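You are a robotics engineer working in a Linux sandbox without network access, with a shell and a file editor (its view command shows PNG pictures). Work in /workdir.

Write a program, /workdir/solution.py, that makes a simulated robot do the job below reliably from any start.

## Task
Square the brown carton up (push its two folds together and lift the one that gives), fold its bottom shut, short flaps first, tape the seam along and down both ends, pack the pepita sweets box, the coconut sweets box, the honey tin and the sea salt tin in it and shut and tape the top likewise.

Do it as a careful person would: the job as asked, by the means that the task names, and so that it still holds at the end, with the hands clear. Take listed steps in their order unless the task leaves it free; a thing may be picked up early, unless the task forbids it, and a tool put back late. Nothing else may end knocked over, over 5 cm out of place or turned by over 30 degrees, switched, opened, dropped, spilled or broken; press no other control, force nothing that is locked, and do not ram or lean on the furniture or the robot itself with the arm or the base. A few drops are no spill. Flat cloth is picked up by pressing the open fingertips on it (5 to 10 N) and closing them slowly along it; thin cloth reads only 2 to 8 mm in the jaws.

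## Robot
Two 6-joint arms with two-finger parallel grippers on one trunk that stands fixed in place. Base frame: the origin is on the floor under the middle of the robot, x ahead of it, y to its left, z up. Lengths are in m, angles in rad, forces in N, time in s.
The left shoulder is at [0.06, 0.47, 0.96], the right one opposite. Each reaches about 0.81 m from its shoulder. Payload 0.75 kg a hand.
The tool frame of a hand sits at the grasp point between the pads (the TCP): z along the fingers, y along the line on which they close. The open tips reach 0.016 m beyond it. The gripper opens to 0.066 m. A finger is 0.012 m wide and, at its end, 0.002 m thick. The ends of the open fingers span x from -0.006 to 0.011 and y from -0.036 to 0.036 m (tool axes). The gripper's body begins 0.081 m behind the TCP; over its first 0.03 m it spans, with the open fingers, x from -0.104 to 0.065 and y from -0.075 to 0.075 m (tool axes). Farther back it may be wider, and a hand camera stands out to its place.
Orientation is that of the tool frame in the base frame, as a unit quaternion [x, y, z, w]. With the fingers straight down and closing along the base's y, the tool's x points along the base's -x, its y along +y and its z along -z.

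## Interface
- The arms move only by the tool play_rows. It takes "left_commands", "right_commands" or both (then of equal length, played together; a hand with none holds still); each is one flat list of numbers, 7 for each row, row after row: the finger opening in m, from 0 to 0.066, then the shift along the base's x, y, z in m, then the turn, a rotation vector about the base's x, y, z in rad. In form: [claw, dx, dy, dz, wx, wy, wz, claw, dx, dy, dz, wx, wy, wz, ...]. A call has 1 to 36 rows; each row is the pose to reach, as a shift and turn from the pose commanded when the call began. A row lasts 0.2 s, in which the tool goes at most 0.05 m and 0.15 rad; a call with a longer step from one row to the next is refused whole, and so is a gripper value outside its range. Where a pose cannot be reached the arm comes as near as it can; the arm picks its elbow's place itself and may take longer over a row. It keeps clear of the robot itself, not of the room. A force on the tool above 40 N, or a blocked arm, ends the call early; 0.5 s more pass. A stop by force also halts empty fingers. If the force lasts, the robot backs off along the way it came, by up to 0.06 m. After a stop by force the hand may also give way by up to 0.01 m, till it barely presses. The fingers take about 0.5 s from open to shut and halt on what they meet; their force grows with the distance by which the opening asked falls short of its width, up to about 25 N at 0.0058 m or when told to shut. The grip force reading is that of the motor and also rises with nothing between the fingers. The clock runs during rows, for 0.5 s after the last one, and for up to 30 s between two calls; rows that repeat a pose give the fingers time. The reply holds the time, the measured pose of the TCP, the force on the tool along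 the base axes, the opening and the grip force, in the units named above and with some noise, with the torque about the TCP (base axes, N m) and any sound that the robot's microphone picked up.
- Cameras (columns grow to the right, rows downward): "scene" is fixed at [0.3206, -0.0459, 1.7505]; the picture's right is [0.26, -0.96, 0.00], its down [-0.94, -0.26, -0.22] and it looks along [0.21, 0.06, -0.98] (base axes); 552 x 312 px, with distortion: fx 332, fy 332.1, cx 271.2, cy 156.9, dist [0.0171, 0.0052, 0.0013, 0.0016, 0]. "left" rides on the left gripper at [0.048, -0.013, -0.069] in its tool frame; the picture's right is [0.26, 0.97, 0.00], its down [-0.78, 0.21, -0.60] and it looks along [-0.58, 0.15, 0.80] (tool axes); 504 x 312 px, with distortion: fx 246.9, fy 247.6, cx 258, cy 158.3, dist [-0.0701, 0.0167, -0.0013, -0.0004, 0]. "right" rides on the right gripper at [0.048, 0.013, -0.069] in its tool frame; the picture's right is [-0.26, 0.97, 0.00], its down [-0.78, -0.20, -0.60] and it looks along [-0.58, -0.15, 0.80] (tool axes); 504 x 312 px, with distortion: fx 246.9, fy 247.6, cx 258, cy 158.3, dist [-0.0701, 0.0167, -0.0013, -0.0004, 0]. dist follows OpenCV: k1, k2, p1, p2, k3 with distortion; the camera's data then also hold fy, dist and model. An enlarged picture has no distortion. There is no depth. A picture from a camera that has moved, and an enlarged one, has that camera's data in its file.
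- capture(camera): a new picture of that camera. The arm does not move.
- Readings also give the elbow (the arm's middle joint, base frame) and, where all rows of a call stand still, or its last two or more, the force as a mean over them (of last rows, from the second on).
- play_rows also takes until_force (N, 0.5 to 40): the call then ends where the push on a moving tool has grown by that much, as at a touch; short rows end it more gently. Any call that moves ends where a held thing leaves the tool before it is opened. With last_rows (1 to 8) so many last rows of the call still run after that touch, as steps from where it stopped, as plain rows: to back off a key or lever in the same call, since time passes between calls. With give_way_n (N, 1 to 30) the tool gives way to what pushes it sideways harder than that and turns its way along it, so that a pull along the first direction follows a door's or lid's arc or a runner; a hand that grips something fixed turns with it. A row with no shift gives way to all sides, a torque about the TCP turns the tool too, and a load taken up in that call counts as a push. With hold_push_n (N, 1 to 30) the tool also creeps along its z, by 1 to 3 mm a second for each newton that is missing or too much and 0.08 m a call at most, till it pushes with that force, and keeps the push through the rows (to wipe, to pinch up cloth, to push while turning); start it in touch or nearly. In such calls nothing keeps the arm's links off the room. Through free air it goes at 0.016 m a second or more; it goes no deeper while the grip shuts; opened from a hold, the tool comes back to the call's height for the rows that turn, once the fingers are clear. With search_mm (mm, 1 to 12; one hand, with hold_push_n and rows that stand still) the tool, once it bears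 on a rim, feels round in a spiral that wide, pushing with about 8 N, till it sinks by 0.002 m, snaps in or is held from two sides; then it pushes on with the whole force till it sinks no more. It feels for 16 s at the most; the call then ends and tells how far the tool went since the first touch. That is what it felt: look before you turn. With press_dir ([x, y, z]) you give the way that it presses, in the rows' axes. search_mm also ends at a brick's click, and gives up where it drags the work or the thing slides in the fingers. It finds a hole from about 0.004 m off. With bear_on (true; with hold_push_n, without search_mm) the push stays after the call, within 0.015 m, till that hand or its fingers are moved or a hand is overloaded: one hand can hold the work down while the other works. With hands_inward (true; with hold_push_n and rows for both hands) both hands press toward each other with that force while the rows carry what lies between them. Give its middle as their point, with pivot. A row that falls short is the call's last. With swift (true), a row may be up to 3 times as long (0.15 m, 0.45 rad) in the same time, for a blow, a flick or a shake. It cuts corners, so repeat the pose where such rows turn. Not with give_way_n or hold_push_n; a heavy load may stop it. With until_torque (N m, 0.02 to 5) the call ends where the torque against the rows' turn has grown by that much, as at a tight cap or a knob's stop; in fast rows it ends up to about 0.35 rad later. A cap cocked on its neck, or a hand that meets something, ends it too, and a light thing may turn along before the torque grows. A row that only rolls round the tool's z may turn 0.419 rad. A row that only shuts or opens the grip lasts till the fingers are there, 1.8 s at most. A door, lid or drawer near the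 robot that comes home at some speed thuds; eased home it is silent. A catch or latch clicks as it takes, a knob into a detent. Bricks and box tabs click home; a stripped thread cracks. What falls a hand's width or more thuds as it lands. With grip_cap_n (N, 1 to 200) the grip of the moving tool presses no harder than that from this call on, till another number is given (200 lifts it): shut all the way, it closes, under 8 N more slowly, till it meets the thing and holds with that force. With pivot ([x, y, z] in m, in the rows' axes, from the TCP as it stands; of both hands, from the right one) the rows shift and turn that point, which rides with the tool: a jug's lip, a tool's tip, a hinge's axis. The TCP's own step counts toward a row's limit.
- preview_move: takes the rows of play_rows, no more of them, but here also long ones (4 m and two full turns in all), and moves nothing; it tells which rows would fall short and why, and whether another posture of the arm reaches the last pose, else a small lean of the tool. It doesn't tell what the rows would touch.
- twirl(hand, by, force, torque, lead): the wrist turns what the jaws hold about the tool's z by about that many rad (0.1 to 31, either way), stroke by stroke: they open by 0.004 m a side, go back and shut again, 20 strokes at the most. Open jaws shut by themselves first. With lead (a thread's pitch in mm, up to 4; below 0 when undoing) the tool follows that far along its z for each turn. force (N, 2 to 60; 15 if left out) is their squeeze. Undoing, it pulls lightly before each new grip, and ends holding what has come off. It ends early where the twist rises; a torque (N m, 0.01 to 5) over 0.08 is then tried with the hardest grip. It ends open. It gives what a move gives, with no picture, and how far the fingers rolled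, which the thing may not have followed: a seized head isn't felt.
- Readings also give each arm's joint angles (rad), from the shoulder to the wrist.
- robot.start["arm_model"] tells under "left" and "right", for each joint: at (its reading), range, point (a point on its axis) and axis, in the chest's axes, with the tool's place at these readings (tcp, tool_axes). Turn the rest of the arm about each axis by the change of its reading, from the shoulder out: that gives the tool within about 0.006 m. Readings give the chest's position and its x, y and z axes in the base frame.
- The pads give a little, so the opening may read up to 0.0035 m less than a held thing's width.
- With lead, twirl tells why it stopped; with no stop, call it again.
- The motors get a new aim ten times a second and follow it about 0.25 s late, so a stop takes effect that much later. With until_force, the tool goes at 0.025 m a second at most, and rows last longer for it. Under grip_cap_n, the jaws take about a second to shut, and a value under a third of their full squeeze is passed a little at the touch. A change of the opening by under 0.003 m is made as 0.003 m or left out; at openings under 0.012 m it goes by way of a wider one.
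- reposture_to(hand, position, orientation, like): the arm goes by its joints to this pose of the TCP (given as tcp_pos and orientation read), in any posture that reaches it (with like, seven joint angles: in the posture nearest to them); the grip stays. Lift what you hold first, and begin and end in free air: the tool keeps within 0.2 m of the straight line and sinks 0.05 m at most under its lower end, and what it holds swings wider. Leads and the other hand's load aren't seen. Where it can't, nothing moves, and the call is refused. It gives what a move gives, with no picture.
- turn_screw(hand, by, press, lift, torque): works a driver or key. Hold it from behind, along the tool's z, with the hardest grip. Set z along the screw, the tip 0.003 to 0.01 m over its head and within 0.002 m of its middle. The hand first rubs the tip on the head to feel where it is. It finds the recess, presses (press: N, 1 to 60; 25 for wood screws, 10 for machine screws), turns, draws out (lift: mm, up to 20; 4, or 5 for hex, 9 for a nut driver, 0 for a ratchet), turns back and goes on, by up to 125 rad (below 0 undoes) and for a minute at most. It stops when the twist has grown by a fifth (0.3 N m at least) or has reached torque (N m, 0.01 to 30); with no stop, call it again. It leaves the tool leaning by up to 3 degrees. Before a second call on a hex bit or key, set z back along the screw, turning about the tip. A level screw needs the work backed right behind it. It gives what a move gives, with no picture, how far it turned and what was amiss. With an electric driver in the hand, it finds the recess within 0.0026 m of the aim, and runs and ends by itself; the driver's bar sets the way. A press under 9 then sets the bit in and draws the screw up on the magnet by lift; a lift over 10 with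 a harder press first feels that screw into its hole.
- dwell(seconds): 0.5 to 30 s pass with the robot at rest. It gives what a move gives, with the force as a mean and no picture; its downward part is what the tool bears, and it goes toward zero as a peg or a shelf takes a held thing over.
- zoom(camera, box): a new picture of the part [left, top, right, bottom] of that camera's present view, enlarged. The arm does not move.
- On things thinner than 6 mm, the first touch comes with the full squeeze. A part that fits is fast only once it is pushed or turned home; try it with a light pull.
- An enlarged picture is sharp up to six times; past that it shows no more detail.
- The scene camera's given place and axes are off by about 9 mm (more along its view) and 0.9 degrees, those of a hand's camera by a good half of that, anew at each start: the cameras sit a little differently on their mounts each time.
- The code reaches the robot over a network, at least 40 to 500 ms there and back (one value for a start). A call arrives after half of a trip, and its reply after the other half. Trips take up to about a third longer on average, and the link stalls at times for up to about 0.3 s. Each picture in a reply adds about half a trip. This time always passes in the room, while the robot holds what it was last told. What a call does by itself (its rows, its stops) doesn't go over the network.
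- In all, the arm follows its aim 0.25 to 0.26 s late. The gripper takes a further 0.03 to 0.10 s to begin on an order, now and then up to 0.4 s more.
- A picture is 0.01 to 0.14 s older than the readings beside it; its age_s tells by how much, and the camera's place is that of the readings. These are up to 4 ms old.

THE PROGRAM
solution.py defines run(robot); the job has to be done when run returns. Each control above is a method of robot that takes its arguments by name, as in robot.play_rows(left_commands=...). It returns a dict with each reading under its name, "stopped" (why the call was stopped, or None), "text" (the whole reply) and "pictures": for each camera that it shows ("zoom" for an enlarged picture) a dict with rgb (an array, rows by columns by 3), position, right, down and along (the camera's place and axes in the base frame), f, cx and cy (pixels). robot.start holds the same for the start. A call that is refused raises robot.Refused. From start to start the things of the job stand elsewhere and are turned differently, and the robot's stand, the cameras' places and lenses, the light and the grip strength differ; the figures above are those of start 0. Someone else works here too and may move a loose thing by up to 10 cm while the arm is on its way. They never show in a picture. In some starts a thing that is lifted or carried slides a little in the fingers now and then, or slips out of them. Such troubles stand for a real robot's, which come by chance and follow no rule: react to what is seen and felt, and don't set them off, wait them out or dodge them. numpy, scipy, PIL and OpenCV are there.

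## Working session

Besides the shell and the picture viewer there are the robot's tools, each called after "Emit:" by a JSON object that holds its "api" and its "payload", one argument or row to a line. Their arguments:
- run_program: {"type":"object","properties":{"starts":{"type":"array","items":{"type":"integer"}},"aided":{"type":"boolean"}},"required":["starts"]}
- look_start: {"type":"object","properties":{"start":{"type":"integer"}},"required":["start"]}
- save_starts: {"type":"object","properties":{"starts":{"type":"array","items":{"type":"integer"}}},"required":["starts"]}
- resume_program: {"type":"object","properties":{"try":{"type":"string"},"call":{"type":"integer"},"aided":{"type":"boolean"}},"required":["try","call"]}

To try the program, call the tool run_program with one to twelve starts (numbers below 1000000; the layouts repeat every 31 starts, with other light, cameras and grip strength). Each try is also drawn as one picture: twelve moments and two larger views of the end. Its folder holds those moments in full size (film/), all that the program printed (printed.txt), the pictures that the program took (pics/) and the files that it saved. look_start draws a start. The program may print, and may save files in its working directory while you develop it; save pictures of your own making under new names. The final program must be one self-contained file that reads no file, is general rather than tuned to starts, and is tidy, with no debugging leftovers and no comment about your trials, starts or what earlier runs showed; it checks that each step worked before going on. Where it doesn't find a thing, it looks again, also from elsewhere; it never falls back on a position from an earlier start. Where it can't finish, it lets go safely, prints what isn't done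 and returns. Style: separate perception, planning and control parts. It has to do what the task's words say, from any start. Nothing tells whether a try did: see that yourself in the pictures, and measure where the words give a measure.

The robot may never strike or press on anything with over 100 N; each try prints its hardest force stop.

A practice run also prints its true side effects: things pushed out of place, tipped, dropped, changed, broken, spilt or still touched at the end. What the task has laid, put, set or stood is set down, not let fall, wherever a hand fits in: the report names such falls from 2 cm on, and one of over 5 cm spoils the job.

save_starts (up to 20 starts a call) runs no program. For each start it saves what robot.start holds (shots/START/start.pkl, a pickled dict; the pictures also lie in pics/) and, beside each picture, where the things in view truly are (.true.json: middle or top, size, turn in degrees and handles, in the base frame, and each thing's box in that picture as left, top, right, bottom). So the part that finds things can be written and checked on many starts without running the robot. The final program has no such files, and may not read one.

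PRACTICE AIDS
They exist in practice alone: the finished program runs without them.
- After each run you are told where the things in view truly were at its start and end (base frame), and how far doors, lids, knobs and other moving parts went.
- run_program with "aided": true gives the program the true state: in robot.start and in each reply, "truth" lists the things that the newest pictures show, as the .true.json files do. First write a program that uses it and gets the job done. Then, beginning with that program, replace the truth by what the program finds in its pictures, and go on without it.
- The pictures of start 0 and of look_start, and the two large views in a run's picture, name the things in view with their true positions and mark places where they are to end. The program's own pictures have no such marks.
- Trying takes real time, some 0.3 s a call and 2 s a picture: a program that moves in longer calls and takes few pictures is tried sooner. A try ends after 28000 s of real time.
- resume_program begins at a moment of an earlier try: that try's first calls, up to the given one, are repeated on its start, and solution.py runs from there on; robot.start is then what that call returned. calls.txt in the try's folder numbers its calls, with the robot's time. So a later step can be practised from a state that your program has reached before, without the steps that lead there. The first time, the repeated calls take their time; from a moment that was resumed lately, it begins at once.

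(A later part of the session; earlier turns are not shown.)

View /tmp/v.png

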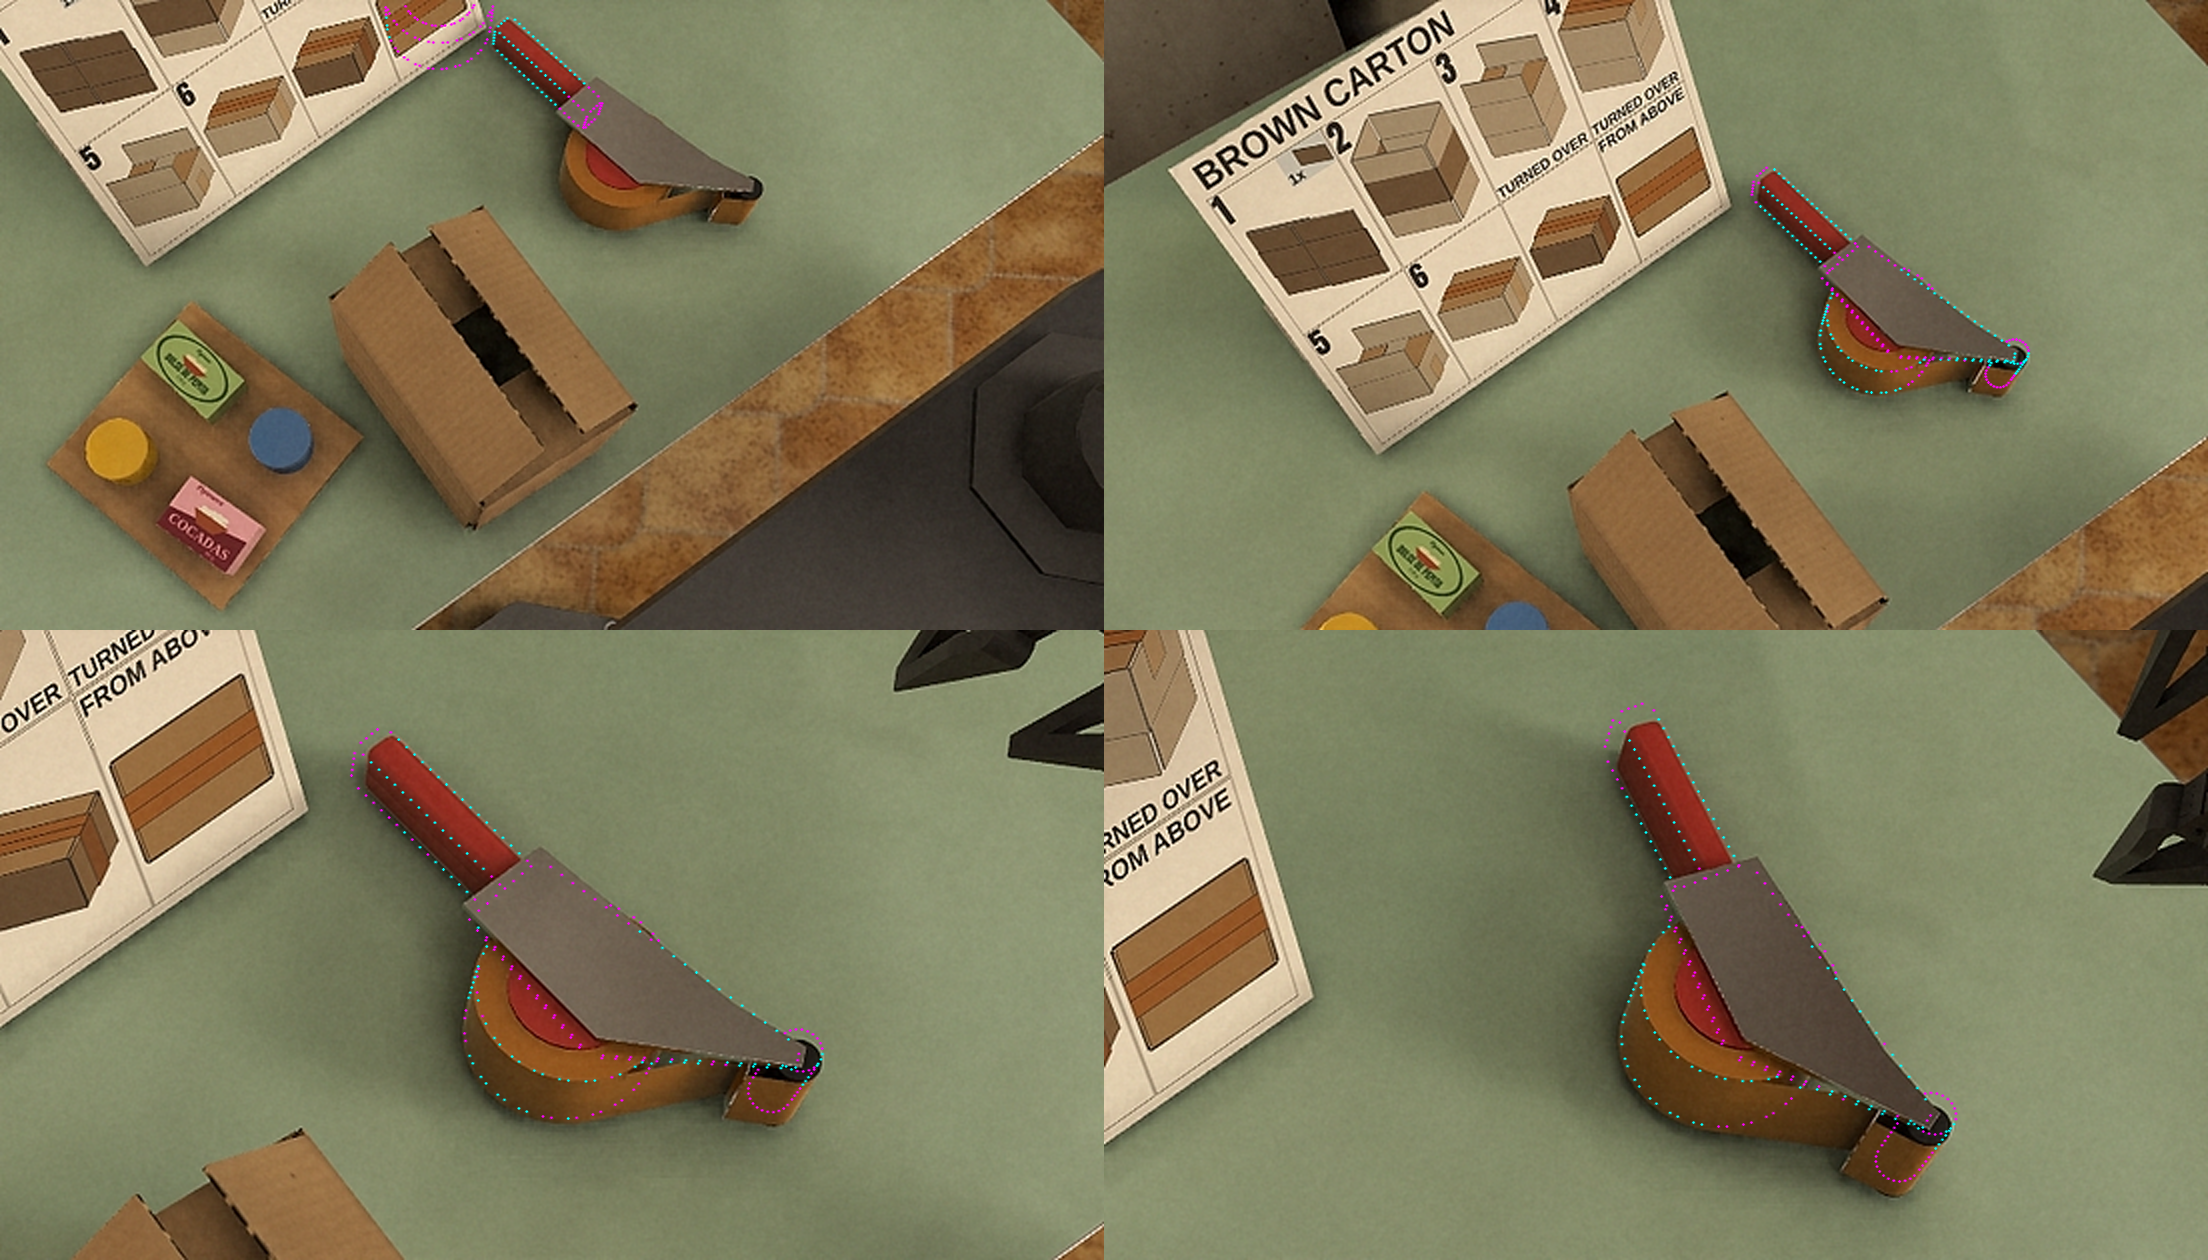

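```bash
cd /workdir; ls exp; cat tools/dev.py
```

```text
e1.py
e10.py
e11.py
e12.py
e13.py
e14.py
e15.py
e16.py
e17.py
e18.py
e19.py
e2.py
e20.py
e21.py
e22.py
e23.py
e3.py
e4.py
e5.py
e6.py
e7.py
e8.py
e9.py
f1.py
f2.py
g.py
gunlib.py
h1.py
h2.py
h3.py
h4.py
p1.py
r1.py
s7.py
slid.py
t1.py
t2.py


# ---------------------------------------------------------------- development only
import base64, io, pickle, sys, time, traceback, zlib
np.set_printoptions(precision=3, suppress=True, linewidth=200)
DEV = dict(n=0, log=[], truth={}, marks={}, t=0)


class _P(pickle.Pickler):
    def persistent_id(self, o):
        if isinstance(o, Spy): return 'robot'
        if isinstance(o, type) and globals().get(o.__name__) is o and o.__module__ == Rig.__module__: return o.__name__
        if isinstance(o, np.ndarray) and o.size > 100000: return 'none'


class _U(pickle.Unpickler):
    def persistent_load(self, k): return DEV['robot'] if k == 'robot' else None if k == 'none' else globals()[k]


def freeze(o):
    b = io.BytesIO(); _P(b).dump(o); return zlib.compress(b.getvalue())


def thaw(b): return _U(io.BytesIO(zlib.decompress(b))).load()


def where():
    return '>'.join('%s:%d' % (f.name, f.lineno) if f.lineno > JOB_LINE else f.name for f in traceback.extract_stack() if f.filename == Rig.play.__code__.co_filename and f.lineno < DEV_LINE and f.name not in ('run', 'call', 'play', 'follow', '<listcomp>'))


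class Spy:
    def __init__(s, robot):
        s.r, s.start, s.Refused = robot, robot.start, robot.Refused
        s.note('start', {}, robot.start)

    def note(s, name, kw, r):
        for t in r.get('truth', []): DEV['truth'][t['name'].replace('brown carton ', '')] = t
        e = {k: v for k, v in r.items() if k not in ('pictures', 'text', 'arm_model')}
        DEV['t'] = r.get('t', DEV['t'])
        e.update(n=DEV['n'], name=name, where=where())
        if 'job' in DEV: e['arms'] = {k: (a.goal, a.pose, a.push, a.opening) for k, a in DEV['job'].rig.arms.items() if 'left_tcp_pos' not in r or a.read(r) is None}
        DEV['log'].append(e)

    def __getattr__(s, name):
        def f(**kw):
            DEV['n'] += 1
            try: r = getattr(s.r, name)(**kw)
            except s.Refused as e:
                print(DEV['n'], 'REFUSED', name, str(e)[:200], where()); raise
            s.note(name, kw, r)
            return r
        return f


def mark(tag):
    DEV['marks'][DEV['n']] = freeze((DEV['job'], DEV['truth'])); DEV['log'][-1].setdefault('tags', []).append(tag)


def angles(T):
    return ' '.join(''.join(w[0] for w in n.replace('brown carton ', '').replace('back', 'K').split()).upper() + '=%d' % round(t['now']) for n, t in sorted(T.items()) if 'now' in t and abs(t['now']) > 2.5 and abs(t['now'] - 90) > .9 and 'back wall' not in n and 'right wall' not in n)


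def state(tag=''):
    T = {t['name']: t for t in DEV['log'][-1].get('truth', [])}; j = DEV['job']
    print(DEV['n'], tag, angles(T), *[(a.force.round(0).astype(int), (place_of(a.pose - a.goal) * 1e3).round().astype(int))[k] for a in (j.left, j.right) for k in (0, 1)])


def compare(tag=''):
    j = DEV['job']; T = DEV['truth']; c = j.carton; t = T.get('brown carton')
    out = '%d t%d %s' % (DEV['n'], DEV['t'], tag)
    if c is not None and t: out += ' carton %s yaw %.1f sk %.0f fl %s | true %s %.1f %s' % (place_of(c.pose), yaw_of(c.pose), c.skew, np.round(c.upper).astype(int), vec(*t['centre']), t['yaw'], angles(T))
    else: out += ' ' + ' '.join('%s %s' % (n[:3], np.r_[1e3 * (place_of(p @ shift(y=-.1 * (n == 'carton'))) - T[m]['centre'])[:2], wrapped(yaw_of(p) - T[m]['yaw'], 90) * ('tin' not in n)].round().astype(int)) for n, p in j.lookout.poses.items() for m in [{'carton': 'brown carton', 'tape gun': 'red tape gun'}.get(n, n)] if m in T) + ' table %.3f %.3f' % (j.lookout.table_z, j.lookout.table_front)
    print(out)


def goods(*names):
    T = DEV['truth']; j = DEV['job']; t = T['brown carton']; C = upright(*t['centre'], t['yaw']) @ shift(y=-.072); C = upright(*place_of(C)[:2], .73, wrapped(t['yaw'], 180))
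    for n in names or GOODS:
        print(DEV['n'], n[:4], (moved(inverse(C), [T[n]['centre']])[0] * 1e3).round().astype(int), round(wrapped(T[n]['yaw'] - t['yaw'], 180)), 'seen', (place_of(inverse(j.carton.pose) @ j.lookout.poses[n]) * 1e3 + [0, 0, 54]).round().astype(int))


_view = Rig.view
def _logged_view(self, *a):
    v = _view(self, *a); DEV['log'][-1]['view'] = v
    for e in [e for e in DEV['log'] if 'view' in e][:-12 if DEV['job'].lookout.table_z else 0]: e['view'].rgb = e['view'].smooth = None; e['view']._colours = {}
    return v
Rig.view = _logged_view
_init = Setback.__init__
def _told(self, *a):
    _init(self, *a); print(DEV['n'], 'SETBACK', str(self)[:160], where())
Setback.__init__ = _told


def run(robot):
    RESUME = min(globals()['RESUME'], key=lambda r: abs(r[2] - robot.start['t']), default=None)
    DEV['n'] = RESUME[0] if RESUME else 0
    robot = DEV['robot'] = Spy(robot)
    if RESUME and RESUME[1]:
        job, DEV['truth'] = thaw(base64.b64decode(RESUME[1]))
    else:
        if 'scene' not in robot.start['pictures']:
            robot.start = {**robot.start, 'pictures': robot.capture(camera='scene')['pictures']}
        job = Job(robot)
    DEV['job'] = job
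    try:
        main(job) if 'main' in globals() else job.run()
    except Exception:
        print(''.join(traceback.format_exc().splitlines(True)[-7:]) * (sys.exc_info()[0] is not Setback))
    finally:
        mark('end')
        for e in DEV['log']:
            if 'view' in e: e['view']._colours = {}
        open('log.bin', 'wb').write(freeze((DEV['log'], DEV['marks'])))
        print('calls', DEV['n'], 't', DEV['t'])
Arm.contact = (0, 0, 0); Job.setbacks = Job.strips = 0; Job.gun_fallen = False
if __name__ != 'sol':
    def print(*a, **k):
        with open('out.txt', 'a') as f: __import__('builtins').print(*a, **k, file=f)
        if a and str(a[0]).startswith(('Not done', 'The carton')): __import__('builtins').print(str(a[0])[:50])
```

```bash
cd /workdir; sed -n '1,75p' part/2_shapes.py; sed -n '/^def displacement/,/^def leaflet_extent/p' part/2_shapes.py | head -150; sed -n '/^class Solid/,/^def cylinder/p' part/1_perception.py
```

```text
# ======================================================================================================
# Perception: the things' shapes, and finding them in pictures
# ======================================================================================================

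class Solid:
    """A convex prism of one colour. A shape is a list of solids, each with its pose."""

    def __init__(self, outline, low, high, colour=None):
        self.colour = colour
        ring = np.c_[outline, np.zeros(len(outline))]
        ahead = np.roll(ring, -1, 0)
        sides = unit(np.cross(ahead - ring, Z))
        self.normals = np.vstack([sides, Z, -Z])
        self.reaches = np.r_[(sides * ring).sum(1), high, -low]
        self.corners = np.vstack([ring + low * Z, ring + high * Z])
        edges = [(a + z * Z, b + z * Z, side, cap) for z, cap in ((low, -Z), (high, Z))
                 for a, b, side in zip(ring, ahead, sides)]
        edges += zip(ring + low * Z, ring + high * Z, sides, np.roll(sides, 1, 0))
        spacing = length(np.ptp(self.corners, axis=0)) / 50 + 0.004
        self.edges = np.array([(a + (b - a) * part, unit(b - a), one, other) for a, b, one, other in edges
                               for part in np.linspace(0, 1, int(length(b - a) / spacing) + 3)[1:-1]])
        middle = ring.mean(0)
        rim = np.vstack([ring, (ring + ahead) / 2])[::max(1, len(ring) // 4)] - middle
        self.top = np.vstack([middle + rim * part + high * Z for part in (0.45, 0.85)])

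    def entry(self, pose, eye, points):
        """At what part of its length each ray from the eye to a point enters the solid; infinite if never."""
        start, rays = moved(inverse(pose), [eye])[0], (points - eye) @ inverse(pose)[:3, :3].T
        rates = rays @ self.normals.T + 1e-12
        parts = (self.reaches - self.normals @ start) / rates
        enter, leave = np.where(rates < 0, parts, 0).max(1), np.where(rates > 0, parts, np.inf).min(1)
        return np.where(enter < leave, enter, np.inf)


def block(half_x, half_y, low, high, colour=None):
    return Solid([(half_x, half_y), (-half_x, half_y), (-half_x, -half_y), (half_x, -half_y)], low, high, colour)


def cylinder(radius, low, high, colour):
    angles = np.radians(np.arange(0, 360, 15))
    return Solid(1.004 * radius * np.c_[np.cos(angles), np.sin(angles)], low, high, colour)


def placed(shape, pose):
    return [(solid, pose @ own) for solid, own in shape]


def upright(x, y, z, yaw):
    return shift(x, y, z) @ about_z(yaw)


def spotted(shape, poses, views):
    """For each of many poses, how well the tops of the shape's solids have their colours there."""
    votes, counts = np.zeros(len(poses)), np.zeros(len(poses))
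    for solid, own in shape:
        cells, cell = np.unique(np.round(moved(poses @ own, solid.top) / 0.004).astype(int) @ [1, 1024, 1024 ** 2],
                                return_inverse=True)
        points = (((cells[:, None] + 512 * 1025) // [1, 1024, 1024 ** 2]) % 1024 - [512, 512, 0]) * 0.004
        seen = np.array([view.sees(points) for view in views])
        pixels = [np.clip(np.round(view.pixels(points)), 0, view.size - 1).astype(int).T for view in views]
        match = np.array([view.colour(solid.colour)[v, u] for view, (u, v) in zip(views, pixels)])
        votes += (seen * match).sum(0)[cell].reshape(len(poses), -1).mean(1)
        counts += seen.sum(0)[cell].reshape(len(poses), -1).mean(1)
    return votes / (counts + 0.25 * len(shape))


STEPS = np.linspace(-1, 1, 61)


def edge_evidence(shape, view, reach):
    """Look across each visible edge of the shape, as far as `reach`, for a step in the picture.

    Gives the edge points' numbers, the directions looked along and how edge-like the picture is at STEPS.
    """
    owner = np.concatenate([[i] * len(solid.edges) for i, (solid, _) in enumerate(shape)])
def displacement(shape, views):
    """By how much a placed shape is seen to be shifted, and how well it matches there. What is hidden matches."""
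    def fit(start):
        offset, _, support = fitted(lambda values: placed(shape, shift(*values)), start, (0.015, 0.015), views)
        return offset, (support[:, 0].sum() + 3) / (support[:, 1].sum() + 10)

    tries = np.array(list(itertools.product(np.linspace(-0.1, 0.1, 15), repeat=2)))
    here, elsewhere = fit((0, 0)), fit(tries[spotted(shape, shift(*tries.T), views).argmax()])
    return elsewhere if elsewhere[1] > 1.3 * here[1] and here[1] < 0.28 else here


# The carton's frame lies at its middle: x along the seam, y across it, z toward the end that is worked on.
HALF_LONG, HALF_WIDE, HALF_HIGH, CARD, FLAP = 0.102, 0.072, 0.0505, 0.0035, 0.07
FAR, LEFT, NEAR, RIGHT = range(4)
SHUT = (90,) * 4
HINGES = [about_z(90 * i) @ (shift(HALF_WIDE, 0, HALF_HIGH) if i % 2 else shift(HALF_LONG, 0, HALF_HIGH - CARD))
          for i in range(4)]
WALLS = [block(CARD / 2, HALF_WIDE - 0.001, 2 * (CARD - HALF_HIGH), 0, 'card'),
         block(CARD / 2, HALF_LONG - 0.001, -2 * HALF_HIGH, 0, 'card')]
FLAPS = [block(CARD / 2, half - 0.0045, 0, FLAP, 'card') for half in (HALF_WIDE, HALF_LONG)]


class Carton(NamedTuple):
    """The opened carton: its pose, how far the flaps of its two ends are folded in, and how far it is off square."""

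    pose: np.ndarray
    upper: tuple = (0, 0, 0, 0)
    lower: tuple = (0, 0, 0, 0)
    skew: float = 0.0

    @property
    def stands(self):
        return self.pose[2, 2] > 0.9

    @property
    def shear(self):
        shear = np.eye(4)
        shear[:2, 1] = math.sin(math.radians(self.skew)), math.cos(math.radians(self.skew))
        return shear

    @property
    def shape(self):
        ends = (np.eye(4), self.upper), (about_x(180), self.lower)
        flaps = [(FLAPS[i % 2], end @ HINGES[i] @ about_y(-angles[i])) for end, angles in ends for i in range(4)]
        return placed(flaps + [(WALLS[i % 2], HINGES[i]) for i in range(4)], self.shear)


def spun(pose, dx, dy, yaw):
    """The pose shifted level and turned about the upright through its own origin."""
    return at(place_of(pose)) @ upright(dx, dy, 0, yaw) @ at(-place_of(pose)) @ pose


def measured_carton(expected, views, radius, table_front):
    """Fit the carton's place, turn, skew and upper flaps. Gives it and how well it matches, from 0 to 1."""
    def carton(values):
        return Carton(spun(expected.pose, *values[:3]), tuple(values[4:]), expected.lower, values[3])

    def model(values):
        return placed(carton(values).shape, carton(values).pose)

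    offsets = np.linspace(-radius, radius, 17)
    tries = np.array(list(itertools.product(offsets, offsets, np.linspace(-400, 400, 9) * radius)))
    tries = tries[expected.pose[0, 3] + tries[:, 0] > table_front]
    votes = spotted(expected.shape, spun(expected.pose, *tries.T), views)
    found = []
    for start in (np.zeros(3), tries[votes.argmax()]):
        values = np.r_[start, expected.skew, expected.upper]
        for reaches in ((0.035, 0.024), (0.024, 0.012, 0.006)):
            values, _, support = fitted(model, np.r_[values[:4], expected.upper], (0.02, 0.02, 10, 3) + (8,) * 4,
                                        views, reaches)
        found.append((carton(values), support[:, 0].sum() / (support[:, 1].sum() + 20)))
    return max(found, key=lambda carton_and_match: carton_and_match[1])


def bare_spots(carton, views):
    """At how many of the spots along the upper seam and down its ends the card is seen to bear no tape."""
    spots = [(vec(x, 0, HALF_HIGH + 0.002), Z) for x in np.linspace(-0.091, 0.091, 31)]
    spots += [(vec(end * (HALF_LONG + 0.002), 0, HALF_HIGH - down), end * X) for end in (1, -1) for down in (0.02, 0.03)]
    bare = 0
    for spot, outward in spots:
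        points = moved(carton.pose @ carton.shear, spot + np.outer((-0.04, -0.011, 0.011, 0.04), Y))
        contrasts = []
        for view in views:
            if view.sees(points).all() and unit(view.eye - points[1]) @ carton.pose[:3, :3] @ outward > 0.25:
                red, _, blue = np.log(sampled(view.smooth, view.pixels(points[None]))[0] + 0.02).T
                contrasts.append(np.abs((red - blue)[1:3] - (red - blue)[::3]).min())
        bare += bool(contrasts) and max(contrasts) < 0.15
    return bare


# The flat carton's frame lies on the table under its left fold, with x along the fold.
FLAT_WIDTH = 0.34
FLAT_CARTON = [(block(HALF_HIGH + FLAP, FLAT_WIDTH / 2, 0, 0.0075, 'card'),
                about_x(-0.9) @ shift(y=-FLAT_WIDTH / 2))]

# The tape gun's frame lies in its middle plane, with x along the handle and z along the roller.
GUN_HALF_THICK, ROLLER_RADIUS = 0.029, 0.012
ROLLER = shift(0.1415, -0.0505)
TAPE_GUN = [(cylinder(0.036, 0.02, 0.026, 'red'), shift(0.038, 0.0095)),
            (block(0.063, 0.0105, -0.016, 0.016, 'red'), shift(-0.086, -0.018)),
            (cylinder(ROLLER_RADIUS, -0.026, 0.026, 'black'), ROLLER),
            (cylinder(0.053, -0.024, 0.024, 'tape'), shift(0.038, 0.0095))]

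PLATE = Solid([(-0.028, 0.027), (-0.028, -0.025), (0.07, -0.034), (0.147, 0.041), (0.141, 0.05)], 0.026, 0.029, 'steel')
GUN_CORNERS = np.vstack([moved(pose, solid.corners) for solid, pose in [*TAPE_GUN, (PLATE, about_x(180))]])


def grounded(gun):
    """The tape gun's poses raised or lowered till it touches the table, from a frame as high as the flat gun's."""
    return shift(z=-GUN_HALF_THICK - moved(gun, GUN_CORNERS)[..., 2].min(-1)) @ gun


# A fallen tape gun may rest on its plate, its belly, its hub or its back: each by its roll about the handle.
GUN_RESTS = {roll: grounded(about_y(pitch) @ about_x(roll))
             for roll, pitch in ((0, 0), (90, -6.7), (180, 0), (270, -21.6))}


def resting_gun(roll):
    """The tape gun's shape as it is seen from above in one of its rests."""
    overturned = [(PLATE, about_x(180))] + [(solid, own @ about_x(180)) for solid, own in TAPE_GUN[1:]]
    return placed({0: TAPE_GUN, 180: overturned}.get(roll, overturned[:2] + TAPE_GUN), GUN_RESTS[roll])


IN_FINGERS = shift(-0.045, -0.018)


def given_way(swivel, tilt, *slide):
    """How the tape gun's pose changes as it gives in the fingers."""
    return IN_FINGERS @ shift(*slide) @ about_y(swivel) @ about_z(tilt) @ inverse(IN_FINGERS)


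def covered(row_sums, pixels):
    """The sum of an image over the pixels' convex hull, from the image's running sums along its rows."""
    hull = cv2.convexHull(pixels.astype(np.float32))
    sides = np.roll(hull, -1, 0) - hull
    return sampled(row_sums, hull + sides * np.linspace(0.0125, 0.9875, 40)[:, None]).mean(1) @ sides[:, 0, 1]


def gun_give(view, gun, slides=(0,)):
    """The numbers for given_way that put the held tape gun's handle and roll on their colours in the picture.

    They are sought from each of the given slides along the handle.
    """
    red, tape, hand = map(view.colour, ('red', 'tape', 'black'))
    scores = red - 0.5 + 0.35 * hand * (1 - red), 0.2 * (tape - 0.5 + 0.5 * np.maximum(hand, red) * (1 - tape))
    pixel_area = (1000 * length(place_of(gun) - view.eye) / view.focal[0]) ** 2
    row_sums = np.cumsum(np.float32(pixel_area) * np.array(scores), 2)
    row_sums[:, [0, -1]] = 0
    handle, roll = (moved(pose, solid.corners) for solid, pose in TAPE_GUN[1::2])
    handle[:, 0] = np.minimum(handle[:, 0], IN_FINGERS[0, 3] - 0.01)
```

```bash
cd /workdir; cat tools/ed.py; cat exp/s7.py; cat exp/h4.py | head -40; sed -n '/^def table_extent/,/^def leaflet_extent/p' part/2_shapes.py; sed -n '/^def sampled/,/^def [a-z_]*(/p' part/1_perception.py | head; sed -n '/^def slid/,/^def hoisting/p' part/4_strokes.py; sed -n '/^def carrying_gun/,/^def [a-z_]*(/p' part/4_strokes.py; ls -d runs/08* runs/09*
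```

```text
def sub(f,a,b):
    f='/workdir/part/'+[x for x in __import__('os').listdir('/workdir/part') if x.startswith(f+'_')][0]
    s=open(f).read(); assert s.count(a)==1,(f,a[:60],s.count(a)); open(f,'w').write(s.replace(a,b))
def between(f,a,b,new):
    f='/workdir/part/'+[x for x in __import__('os').listdir('/workdir/part') if x.startswith(f+'_')][0]
    s=open(f).read(); assert s.count(a)==1,(f,a[:60],s.count(a)); i=s.index(a); j=s.index(b,i+1); open(f,'w').write(s[:i]+new+s[j:])


def main(job):
    Job.steps = lambda self, f=Job.steps: list(f(self))[FIRST:]
    job.run()
    goods()

def main(job):
    for step in (job.tape_seam, job.turn_over):
        step(); mark(step.__name__); compare(step.__name__)
def table_extent(views, height):
    """The x of the table's front edge and the y of its right and left edges."""
    xs, ys = np.arange(0.15, 0.9, 0.005), np.arange(-1.05, 0.75, 0.01)
    points = np.stack(np.broadcast_arrays(xs[:, None], ys, height), -1)
    seen = [view.sees(points.reshape(-1, 3)).reshape(len(xs), -1)
            & (sampled(view.smooth, view.pixels(points)).min(2) < 0.9) for view in views]
    votes = sum(mask * sampled(view.colour('table'), view.pixels(points)) for view, mask in zip(views, seen))
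    top = cv2.morphologyEx((votes > 0.5 * sum(seen)).astype(np.uint8), cv2.MORPH_OPEN, np.ones((5, 3)))
    _, labels, stats, _ = cv2.connectedComponentsWithStats(top)
    if len(stats) < 2:
        raise Setback('the table is not to be seen')
    top = labels == 1 + stats[1:, cv2.CC_STAT_AREA].argmax()
    across = ys[top.sum(0) > 0.25 * top.sum(0).max()]
    return xs[top.sum(1) > 0.25 * top.sum(1).max()][0], across[0], across[-1]


def leaflet_extent(marks, table_point):
def sampled(image, pixels):
    return cv2.remap(image, pixels.astype(np.float32), None, cv2.INTER_LINEAR, borderMode=cv2.BORDER_REPLICATE)


# ======================================================================================================
# Perception: where the arms and the cameras truly are
# ======================================================================================================

class Calibration:
    """The errors of both arms and of all three cameras, found from pictures of the same marks."""
def slid(start, end, count=13):
    """Poses from one to another that is shifted and turned about the upright."""
    part = np.linspace(0, 1, count)
    return at(part[:, None] * place_of(end - start)) @ spun(start, 0, 0, part * yaw_of(end @ inverse(start)))


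def in_fold(side, hold, wall=0.0, tilt=0.0, gap=0.0):
    """A hand's closed tips in its fold, with the right wall lifted by `wall` and the lowest one by `tilt`."""
    (pitch, lean, along), (wall, tilt, gap) = hold, np.broadcast_arrays(np.radians(wall), np.radians(tilt), gap)
    if side == 'left':
        return shift(along, gap, CARD + 0.205 * np.sin(tilt)) @ aimed(-90, pitch, -90) @ about_y(-lean)
    tips = shift(along, -0.2 * np.cos(tilt) - 0.14 * np.cos(wall) - gap,
                 CARD + 0.005 * np.sin(tilt) + 0.14 * np.sin(wall))
    return tips @ aimed(90, pitch, 90) @ about_y(-lean)


# Steeper or more leaning hands would meet the fold's upper lip before their tips are in its groove.
FOLD_HOLDS = [(pitch, lean, along) for pitch, lean in ((50, 0), (48, 12), (48, -12), (54, 0), (47, 24), (52, 12))
              for along in (-0.02, -0.038)]
LIFTED = 78                # so far the right wall is lifted, which leaves room for the left hand
OVERBENT = 137             # so far the creases are bent for them to spring back to square


def opening_up(side, hold, flat):
    return hovering(flat @ in_fold(side, hold, (2, 2, 45, LIFTED), gap=(0.014, 0, 0, 0)), 0.03)


def overbending(side, holds, flat, bed):
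    """A hand's path as the opened carton is brought to the bed, bent past square there and let go."""
    return joined(flat @ in_fold(side, holds[0], LIFTED, 25),
                  bed @ in_fold(side, holds[1], (LIFTED, LIFTED, LIFTED, 82, 87, 87),
                                (35, OVERBENT - LIFTED, 35, 18, 6, 6), (0, 0, 0, 0, 0, 0.012)))


def squaring(side, holds, flat, bed):
    return joined(opening_up(side, holds[0], flat), overbending(side, holds, flat, bed))


def pressing_flat(lean):
    return shift(-0.02, -0.15, 2.8 * CARD) @ aimed(0, 90 - lean)


# From the flat carton's frame to that of the squared one, which lies with its bottom toward the robot.
LYING = shift(0, -0.1, HALF_WIDE + CARD / 2) @ about_y(-90) @ about_z(90)
ON_FLAPS, ON_BOTTOM = HALF_HIGH + FLAP, HALF_HIGH + CARD


def pinch(carton, flap, along, depth, lean, roll):
    """A hand that has a flap between its fingers, in the carton's frame."""
    hinge = at(moved(carton.shear, [place_of(HINGES[flap])])[0]) @ about_z(90 * flap - carton.skew * (1 - flap % 2))
    return hinge @ about_y(-carton.upper[flap]) @ shift(0, along, FLAP - depth) @ aimed(90, 90 - lean, roll)


PINCH_LEANS = (-20, 0.005), (-30, 0), (-40, -0.005), (-48, -0.015)


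def standing_up(lying, standing):
    """The carton's poses as it is tipped up over its far edge while it is brought round to where it is to stand."""
    part = np.linspace(0, 1, 19)
    tip = 90 * np.minimum(part * 1.3, 1)
    yaw = wrapped(yaw_of(standing) - yaw_of(lying))
    middle = place_of(lying) + part[:, None] * place_of(standing - lying)
    middle[:, 2] = (standing[2, 3] + ON_FLAPS * (np.sin(np.radians(tip)) - 1)
                    + (HALF_WIDE + CARD / 2) * np.cos(np.radians(tip)))
    return at(middle) @ about_z(yaw * part ** 2) @ at(-place_of(lying)) @ lying @ about_x(tip)


def on_flap(flap, angle, radius, along=0.0):
    """The point on a flap's outer face, as a pose with the carton's axes."""
    return at(place_of(HINGES[flap] @ about_y(-np.asarray(angle)) @ shift(0.003, along, radius)))


FINGER_TAPER = 0.445       # how fast a finger thickens from its tip

# A push on an upright flap's face would shove the light carton away, so the closed fingers' sloping side bears down
# on its edge. Each row: the flap's angle, where on it they bear, how far their tips jut beyond that, and their pitch.
ONTO_EDGE = (0, 0.082, 0.02, 4), (0, FLAP, 0.02, 4)
NEAR_FOLD, LEFT_FOLD, RIGHT_FOLD = (
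    ONTO_EDGE + tuple((angle, FLAP, beyond, pitch) for angle, pitch in ((28, 12), (42, 20), *last))
    for beyond, *last in ((0.016, (58, 23), (73, 26), (86, 31)), (0.019, (58, 26), (72, 33), (84, 40)),
                          (0.019, (58, 23), (75, 26), (89, 27))))
FAR_FOLD = ((0, 0.082, 0.02, 40), (0, FLAP, 0.02, 40), (28, FLAP, 0.02, 33), (42, FLAP, 0.02, 35),
            (58, FLAP, 0.018, 44), (75, 0.054, 0, 54), (90, 0.052, 0, 64))
SHORT_PUSHES = np.outer((0, 4, 9, 7, 5, 5, 6), -Z)
LONG_PUSHES = np.outer((0, 5, 11, 9, 8, 7, 8), -Z) + np.outer((0, 0, 2, 2, 1.5, 1, 0), -X)      # in the hinge's axes


def folding(flap, rows, along, yaw, roll):
    angle, radius, beyond, pitch = np.transpose(rows)
    return hovering(on_flap(flap, angle, radius, along) @ aimed(yaw, pitch) @ shift(-FINGER_TAPER * beyond, 0, beyond)
                    @ about_z(roll), 0.03)


def easing_off(path):
    """The way back from a fold, on which the flap rises without the tips catching on its edge."""
    return raised(path[:-5:-1], vec(0.003, 0.01, 0.02, 0.035))


ASTRIDE = 0.055            # the opening of a hand that stands astride a wall or a flap


def nipping(lean, side):
    """The right hand comes down astride the near wall, where it can nip the near flap against that wall.

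    It leans toward the robot, and a little to one side so that its camera clears the long flaps.
    """
    hand = about_y(-lean) @ aimed(90, 90 + 8 * side, 90 + 90 * side)
    inner_tips = shift(vec(0.022, 0.04, 0.047, 0.046, 0.039) - HALF_LONG, -0.022 * side,
                       vec(0.06, 0.045, 0.028, 0.003, -0.022) + HALF_HIGH - CARD)
    return hovering(inner_tips @ hand @ shift(y=-side * ASTRIDE / 2), 0.03)


SPRUNG = 53                # so far a creased long flap stays folded when nothing holds it
PRESSING = vec(24, 42, 58, 75, 90)       # the angles through which a flap that has sprung back is pressed down again


def backing(yaw):
    """The left hand's closed tips stand at the near wall, so that the carton cannot slide toward the robot."""
    return shift(-HALF_LONG - vec(0.025, 0.003), -0.022, 0.03) @ aimed(yaw, 28, -90)


def holding_far_short(pitch):
    """The right hand stands astride the right flap, and its inner finger brings the far flap down."""
    tip = on_flap(FAR, PRESSING + 4, 0.052, -0.028)
    return hovering(tip @ aimed(0, pitch - (90 - PRESSING) / 5) @ shift(y=-ASTRIDE / 2), 0.035)


def folding_left_long(yaw):
    """The left hand creases the left flap, lets it rise and presses it down again with its tips short of the seam."""
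    crease = folding(LEFT, LEFT_FOLD, 0.04, yaw, -90)
    return joined(crease, easing_off(crease), on_flap(LEFT, PRESSING, 0.053, 0.04) @ aimed(yaw, 35, -90))


def holding_shut(yaw):
    """The left hand's closed fingers lie across both long flaps, and later beside the seam to let the tape gun pass."""
    across = shift(-0.058, -0.015, HALF_HIGH + 0.003) @ aimed(yaw, 28)
    beside = shift(-0.02, 0.046, HALF_HIGH + 0.003) @ aimed(yaw - 9, 30)
    return joined(hovering([across], 0.02), raised(across, 0.02), hovering([beside], 0.02))


# The hand on the tape gun's handle, in the gun's frame. The deeper the grip, the more twist it bears.
ON_HANDLE = IN_FINGERS @ shift(z=-0.027) @ aimed(0, 90)
GUN_MASS, GUN_BALANCE = 0.5, moved(inverse(ON_HANDLE), [(0.02, -0.005, 0)])[0]
CARRIED_GUN = tuple((*moved(inverse(ON_HANDLE), [(x, y, 0)])[0], radius) for x, y, radius in (
    (0.038, 0.0095, 0.054), (0.135, -0.04, 0.024), (0.1, -0.03, 0.03), (-0.1, -0.018, 0.017), (-0.14, -0.018, 0.017)))


def hoisting(gun):
def carrying_gun(spot, carton_pose):
    """The hand's way from over the spot where the tape gun is hoisted to the stroke's start, and back from its end."""
    over = raised(hoisting(spot)[-1], 0.05)
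    beside = carton_pose @ shift(y=-0.15)
    return (joined(over, beside @ roller_at(0.03, 0.035, 75)) @ ON_HANDLE,
            joined(beside @ roller_at(-0.04, 0.05, 62), over) @ ON_HANDLE)


BALANCE = -0.011           # the height of the half shut carton's centre of mass


def pivoting(yaw, pitch):
runs/080_start1
runs/081_start1
runs/082_start10
runs/082_start4
runs/082_start6
runs/082_start8
runs/083_start10
runs/083_start11
runs/083_start13
runs/083_start15
runs/084_start10
runs/084_start16
runs/084_start17
runs/084_start9
runs/085_start10
runs/086_start16
runs/087_start9
runs/088_start9
runs/089_start10
runs/089_start16
runs/089_start19
runs/089_start39
runs/090_start10
runs/090_start33
runs/090_start39
runs/090_start48
runs/091_start20
runs/091_start21
runs/091_start22
runs/091_start23
```

```bash
cd /workdir; cat part/5_control.py
```

```text
# ======================================================================================================
# Control
# ======================================================================================================

class Slip(Setback):
    """What a hand held has left it."""


class Arm:
    """One arm's readings and what it was last told. Its orders allow for the joints' give and friction."""

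    def __init__(self, side, readings):
        self.side = side
        self.nominal = self.kinematics = Kinematics(side)
        self.read(readings)
        self.opening = min(self.width, OPEN)
        self.hold_nothing()
        self.lose_track()

    def hold_nothing(self):
        self.carried, self.load = [], []
        self.contact = (0, 0, 0)      # the point that pushes, in the hand's frame

    def read(self, readings):
        self.q = np.delete(vec(*readings[f'{self.side}_joint angles']), 2)
        self.force = vec(*readings[f'{self.side}_wrist_force'])
        self.torque = vec(*readings[f'{self.side}_ft_torque'])
        self.width = readings[f'{self.side}_grip_width']

    def lose_track(self):
        """Take the measured pose for the commanded one, which is not known at the start or after a stop."""
        self.goal_q, self.order = self.q, self.tool_pose(self.q)
        self.push, self.strain, self.trim, self.heading = np.zeros(3), np.zeros(6), np.zeros(6), np.zeros(6)
        self.on_track = False

    @property
    def pose(self):
        return self.kinematics.hand(self.q)

    @property
    def goal(self):
        return self.kinematics.hand(self.goal_q)

    def balls(self):
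        return self.kinematics.balls(self.q, self.width, self.carried)

    def tool_pose(self, q):
        return self.nominal.hand(q) @ inverse(FINGERTIPS)

    def postures_at(self, poses):
        """The postures that reach the poses with the wrist bent as it is now."""
        both = self.kinematics.postures(poses)
        return both[np.abs(both[:, 0] - self.goal_q).sum(1).argmin()]

    def first_in_reach(self, poses):
        q = self.postures_at(joined(self.goal, poses))[1:]
        return poses[((q > JOINT_LOW + 0.06) & (q < JOINT_HIGH - 0.06) & (np.abs(q - self.goal_q) < 3)).all(1).argmax()]

    def postures_along(self, path):
        q = self.postures_at(path)
        if not ((q[1:] > JOINT_LOW) & (q[1:] < JOINT_HIGH) & (np.abs(np.diff(q, axis=0)) < 1)).all():
            raise Setback(f'the {self.side} hand cannot reach')
        return q[1:]

    def orders(self, postures, pushes):
        """The tool poses to command so that the arm goes through the postures, pushing with these forces."""
        links = self.kinematics.links(postures)
        weight = sum(self.kinematics.torques(links, link, point, -9.81 * mass * Z)
                     for link, mass, point in [*LINK_MASSES, *self.load])
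        strains = self.kinematics.torques(links, 6, self.contact, pushes) * JOINT_GIVE
        told = []
        for q, sag, strain in zip(postures, weight * JOINT_GIVE, strains):
            self.heading = np.clip(self.heading + (q + strain - self.goal_q - self.strain) / 0.003, -1, 1)
            self.trim = self.trim * math.exp(-np.abs(q - self.goal_q).max() / 0.3)
            self.goal_q, self.strain = q, strain
            told.append(q + strain - sag + self.heading * JOINT_DRAG + self.trim)
        self.push = pushes[-1]
        return self.tool_pose(np.array(told))


class Rig:
    """Moves the arms and takes the pictures."""

    def __init__(self, robot):
        self.robot = robot
        self.arms = {side: Arm(side, robot.start) for side in SIDES}
        self.calibration = Calibration()
        self.sounds = ''

    def adopt(self, calibration):
        self.calibration = calibration
        for side, arm in self.arms.items():
            arm.kinematics = calibration.arm(side)

    def call(self, control, sides, **arguments):
        try:
            reply = getattr(self.robot, control)(**arguments)
        except self.robot.Refused as refusal:
            trouble = f'refused: {refusal}'
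        else:
            for arm in self.arms.values():
                arm.read(reply)
            self.sounds += str(reply.get('heard', ''))
            trouble = reply['stopped'] or next((key for key in reply if 'out of reach' in key), None)
        if trouble:
            for side in sides:
                self.arms[side].lose_track()
            raise (Slip if 'left the tool' in trouble else Setback)(trouble)

    def play(self, orders, **options):
        """Command these tool poses, in rows no longer than the robot takes."""
        paths = filled_in([np.concatenate([[self.arms[side].order], poses]) for side, poses in orders.items()],
                          0.049, 8.4)
        for first in range(1, len(paths[0]), 36):
            commands = {}
            for side, path in zip(orders, paths):
                arm, poses = self.arms[side], path[first:first + 36]
                rows = np.c_[np.full(len(poses), arm.opening), place_of(poses - arm.order),
                             turn_of(poses @ inverse(arm.order))]
                commands[f'{side}_commands'], arm.order = rows.ravel().tolist(), poses[-1]
            self.call('play_rows', orders, **commands, **options)

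    def follow(self, paths, speed=0.1, pushes=None, openings=None, **options):
        """Lead one hand, or both in step, through poses. A push builds up along the way and stays till the next move."""
        ways = [np.concatenate([[self.arms[side].goal], np.reshape(path, (-1, 4, 4))]) for side, path in paths.items()]
        postures = {side: self.arms[side].postures_along(path)
                    for side, path in zip(paths, filled_in(ways, 0.2 * speed, min(7.0, 2 + 50 * speed)))}
        orders = {}
        for side, q in postures.items():
            arm = self.arms[side]
            arm.opening = (openings or {}).get(side, arm.opening)
            orders[side] = arm.orders(q, np.linspace(arm.push, (pushes or {}).get(side, 0 * Z), len(q) + 1)[1:])
        self.play(orders, **options)

    def move(self, side, path, speed=0.1, push=0 * Z):
        self.follow({side: path}, speed, {side: push})

    def grip(self, side, opening, force=200):
        """Open or close a hand where it stands. The robot takes what gives way in the jaws for lost, so go on then."""
        goal, push = self.arms[side].goal, self.arms[side].push
        for _ in range(3):
            with contextlib.suppress(Slip):
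                self.follow({side: [goal] * 3}, pushes={side: push}, openings={side: opening}, grip_cap_n=force)
                return

    def settle(self, *sides, tolerance=0.0012):
        """Trim the orders till the hands stand at their goals or meet firm resistance."""
        for _ in range(3):
            arms = [arm for arm in map(self.arms.get, sides)
                    if length(place_of(arm.goal - arm.pose)) > tolerance and length(arm.force) < 10]
            for arm in arms:
                arm.trim = arm.trim + 0.8 * np.clip(arm.goal_q - arm.q, -0.03, 0.03)
                arm.heading = np.clip(arm.heading + (arm.goal_q - arm.q) / 0.004, -1, 1)
            if arms:
                self.follow({arm.side: arm.goal for arm in arms}, pushes={arm.side: arm.push for arm in arms})

    def swing(self, side, q):
        """Go to a posture by the joints, which also makes the commanded pose known."""
        arm = self.arms[side]
        arm.order, arm.on_track = arm.orders(q[None], np.zeros((1, 3)))[0], True
        self.call('reposture_to', [side], hand=side, position=place_of(arm.order).tolist(),
                  orientation=Rotation.from_matrix(arm.order[:3, :3]).as_quat().tolist(),
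                  like=np.insert(q, 2, 0).tolist())

    def travel(self, side, route):
        """Go along a route of postures: in rows where the wrist is bent, by the joints where it is straight."""
        arm, way = self.arms[side], []
        for start, end in zip(route, route[1:]):
            hands = arm.kinematics.hand(np.linspace(start, end, 11))
            rows = max(length(np.diff(place_of(hands), axis=0)).max() / 0.0045, np.abs(end - start).max() / 0.25,
                       length(turn_of(hands[1:] @ inverse(hands[:-1]))).max() / 0.0135)
            way.extend(np.linspace(start, end, 2 + int(rows * (1.5 if arm.carried else 1)))[1:])
        bends = np.abs(np.r_[route[0][4], np.array(way)[:, 4]])
        straight = np.minimum(bends[1:], bends[:-1]) < STRAIGHT_WRIST - 0.01
        for by_joints, stretch in itertools.groupby(zip(straight, way), lambda pair: pair[0]):
            q = np.array([posture for _, posture in stretch])
            if by_joints:
                self.swing(side, q[-1])
            else:
                self.play({side: arm.orders(q, np.zeros((len(q), 3)))})
        if not arm.on_track:
            self.swing(side, route[-1])

    def wait(self, seconds):
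        self.call('dwell', [], seconds=seconds)

    def view(self, camera, box=None):
        """A new picture, enlarged from the box if one is given."""
        if box is None:
            picture = self.robot.capture(camera=camera)['pictures'][camera]
        else:
            picture = self.robot.zoom(camera=camera, box=[int(round(edge)) for edge in box])['pictures']['zoom']
        view = View(picture, camera, self.arms[camera].q if camera in SIDES else None)
        view.pose = self.calibration.camera_poses([view])[0]
        view.balls = tuple(map(np.concatenate, zip(*(arm.kinematics.balls(arm.q, arm.width)
                                                     for arm in self.arms.values()))))
        return view


class Taper:
    """Leads the tape gun in the right hand over the carton, which the left hand holds down."""

    def __init__(self, lookout, carton_pose, aside):
        self.lookout, self.rig = lookout, lookout.rig
        self.frame, self.axes = carton_pose @ shift(y=aside), carton_pose[:3, :3]
        self.left, self.right = self.rig.arms.values()
        self.hold, self.drift = inverse(ROLLER) @ ON_HANDLE, np.zeros(3)
        self.twist = self.tilt = 0.0       # of the wrist, and of the gun in the fingers
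        self.unbroken, self.parted = True, False

    def move(self, place, push=0 * Z):
        """Bring the roller to a place. The next move makes up for how far from it the roller has ended."""
        goal = roller_at(*place) @ ROLLER
        askew = about_y(sorted(np.arange(-6, 21, 1.5), key=abs))      # for where the arm is at its limits
        hand = self.right.first_in_reach(self.frame @ at(self.drift) @ goal @ askew @ self.hold @ about_z(self.twist))
        holding = vec(-0.4 * push[0], 0, -19 if place[1] < 0 else -16)
        self.rig.follow({'left': self.left.goal, 'right': hand}, 0.05,
                        {'left': self.axes @ holding, 'right': self.axes @ push})
        hand = inverse(self.frame) @ self.right.pose
        miss = place_of(hand @ inverse(self.hold) - goal)
        if push.any():         # the roller stays on the card as the handle gives in the fingers
            arc = np.cross(hand[:3, 2], place_of(goal - hand))
            self.tilt = -math.degrees((miss @ push) / (arc @ push))
            miss += arc * math.radians(self.tilt)
        self.drift = np.clip(self.drift - 0.7 * miss, -0.018, 0.018) * (push == 0)
        if length(miss) > 0.03:
            raise Setback('the tape gun has caught on something')

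    def fly(self, places, joined_on=True):
        """Lead the roller through the air. Tape that is still joined on must not snap meanwhile."""
        self.twist, self.rig.sounds = 0.0, ''
        for place in places:
            self.move(place)
        self.unbroken &= not (joined_on and 'snap' in self.rig.sounds)
        print('FS' * ('snap' in self.rig.sounds), end='')  # dev

    def line_up(self, places, swivel=0.0, lean=4):
        """Fly through the places, and at the last allow for the gun's give as it is seen and for the swivel to come.

        A swivelled gun is left leaning a little, for it swivels on if it is held quite upright. Gives the swivel.
        """
        self.fly(places)
        for _ in range(3):
            give = self.lookout.gun_give() + vec(swivel, 0, 0, 0, 0)
            print('[sw%.1f %.0f %s]' % (*give[:2], np.round(give[2:] * 1e3).astype(int)), end=' ')  # dev
            before = self.hold
            self.hold = about_y(np.clip(give[0], -2, lean)) @ inverse(given_way(*give) @ ROLLER) @ ON_HANDLE
            self.fly(places[-1:])
            if length(place_of(inverse(self.hold) - inverse(before))) < 0.015:
                break
        return give[0]

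    def bearing(self, way):
        """The roller's push along a way, as the wrist's torque tells it, and that push's lever."""
        into_hand = (self.right.pose @ about_z(self.tilt))[:3, :3].T
        torque = (into_hand @ self.right.torque - np.cross(GUN_BALANCE, into_hand @ (-9.81 * GUN_MASS * Z)))[2]
        lever = np.cross(self.right.contact, into_hand @ self.axes @ -way)[2]
        return torque / lever, lever

    def press(self, place, way, force):
        """Roll to a place. The handle gives in the fingers, so the wrist twists on till the roller bears there.

        Gives what was heard.
        """
        self.rig.sounds = ''
        for gain in (4, 7, 10, 10, 10, 0):
            self.move(place, force * way)
            borne, lever = self.bearing(way)
            if borne > force - 0.3:
                break
            self.twist = np.clip(self.twist - np.clip(gain * lever * (force + 0.4 - borne), -4, 4), -16, 16)
        print('%.1f/%.0f%s' % (borne, self.twist, self.rig.sounds.replace('rip', 'r').replace('snap', 'S').replace(', ', '')), end=' ')  # dev
        if borne < 0.5 * force and 'snap' not in self.rig.sounds:
            raise Setback('the roller does not bear on the carton')
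        return self.rig.sounds

    def roll(self, places, way, force):
        """Lay tape through the places. It rips as it unrolls, so a silent stretch is rolled again, harder."""
        heard = self.press(places[0], way, force)
        for start, end in zip(places, places[1:]):
            heard += self.press(end, way, force)
            for harder in (0.4, 0.8)[:1 + self.unbroken]:
                if 'rip' not in heard:
                    self.line_up(np.array([end, start]) - 0.012 * vec(way[0], way[2], 0))
                    heard += self.press(start, way, force + harder) + self.press(end, way, force + harder)
            # On the far wall a snap does no harm: it comes where the roller leaves the other seam's tape.
            self.unbroken &= 'rip' in heard and ('snap' not in heard or way[0] < 0)
            heard = ''
        print('|', end=' ')  # dev

    def roll_out(self, places, force):
        """Roll on to the top's edge. The more twist the gun has needed, the more it trails and the lower it hangs."""
        self.move(places[0] - 0.0015 * self.twist * X, -force * Z)
        self.frame = raised(self.frame, 0.0012 * self.twist)

    def cut(self, places):
        """Tilt the blade onto the tape till it is heard to part."""
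        lowest, *tilted = places
        self.press(lowest, X, 5)
        for place in tilted:
            if 'snap' in self.press(place, X, 5):
                break
        self.parted = True
```

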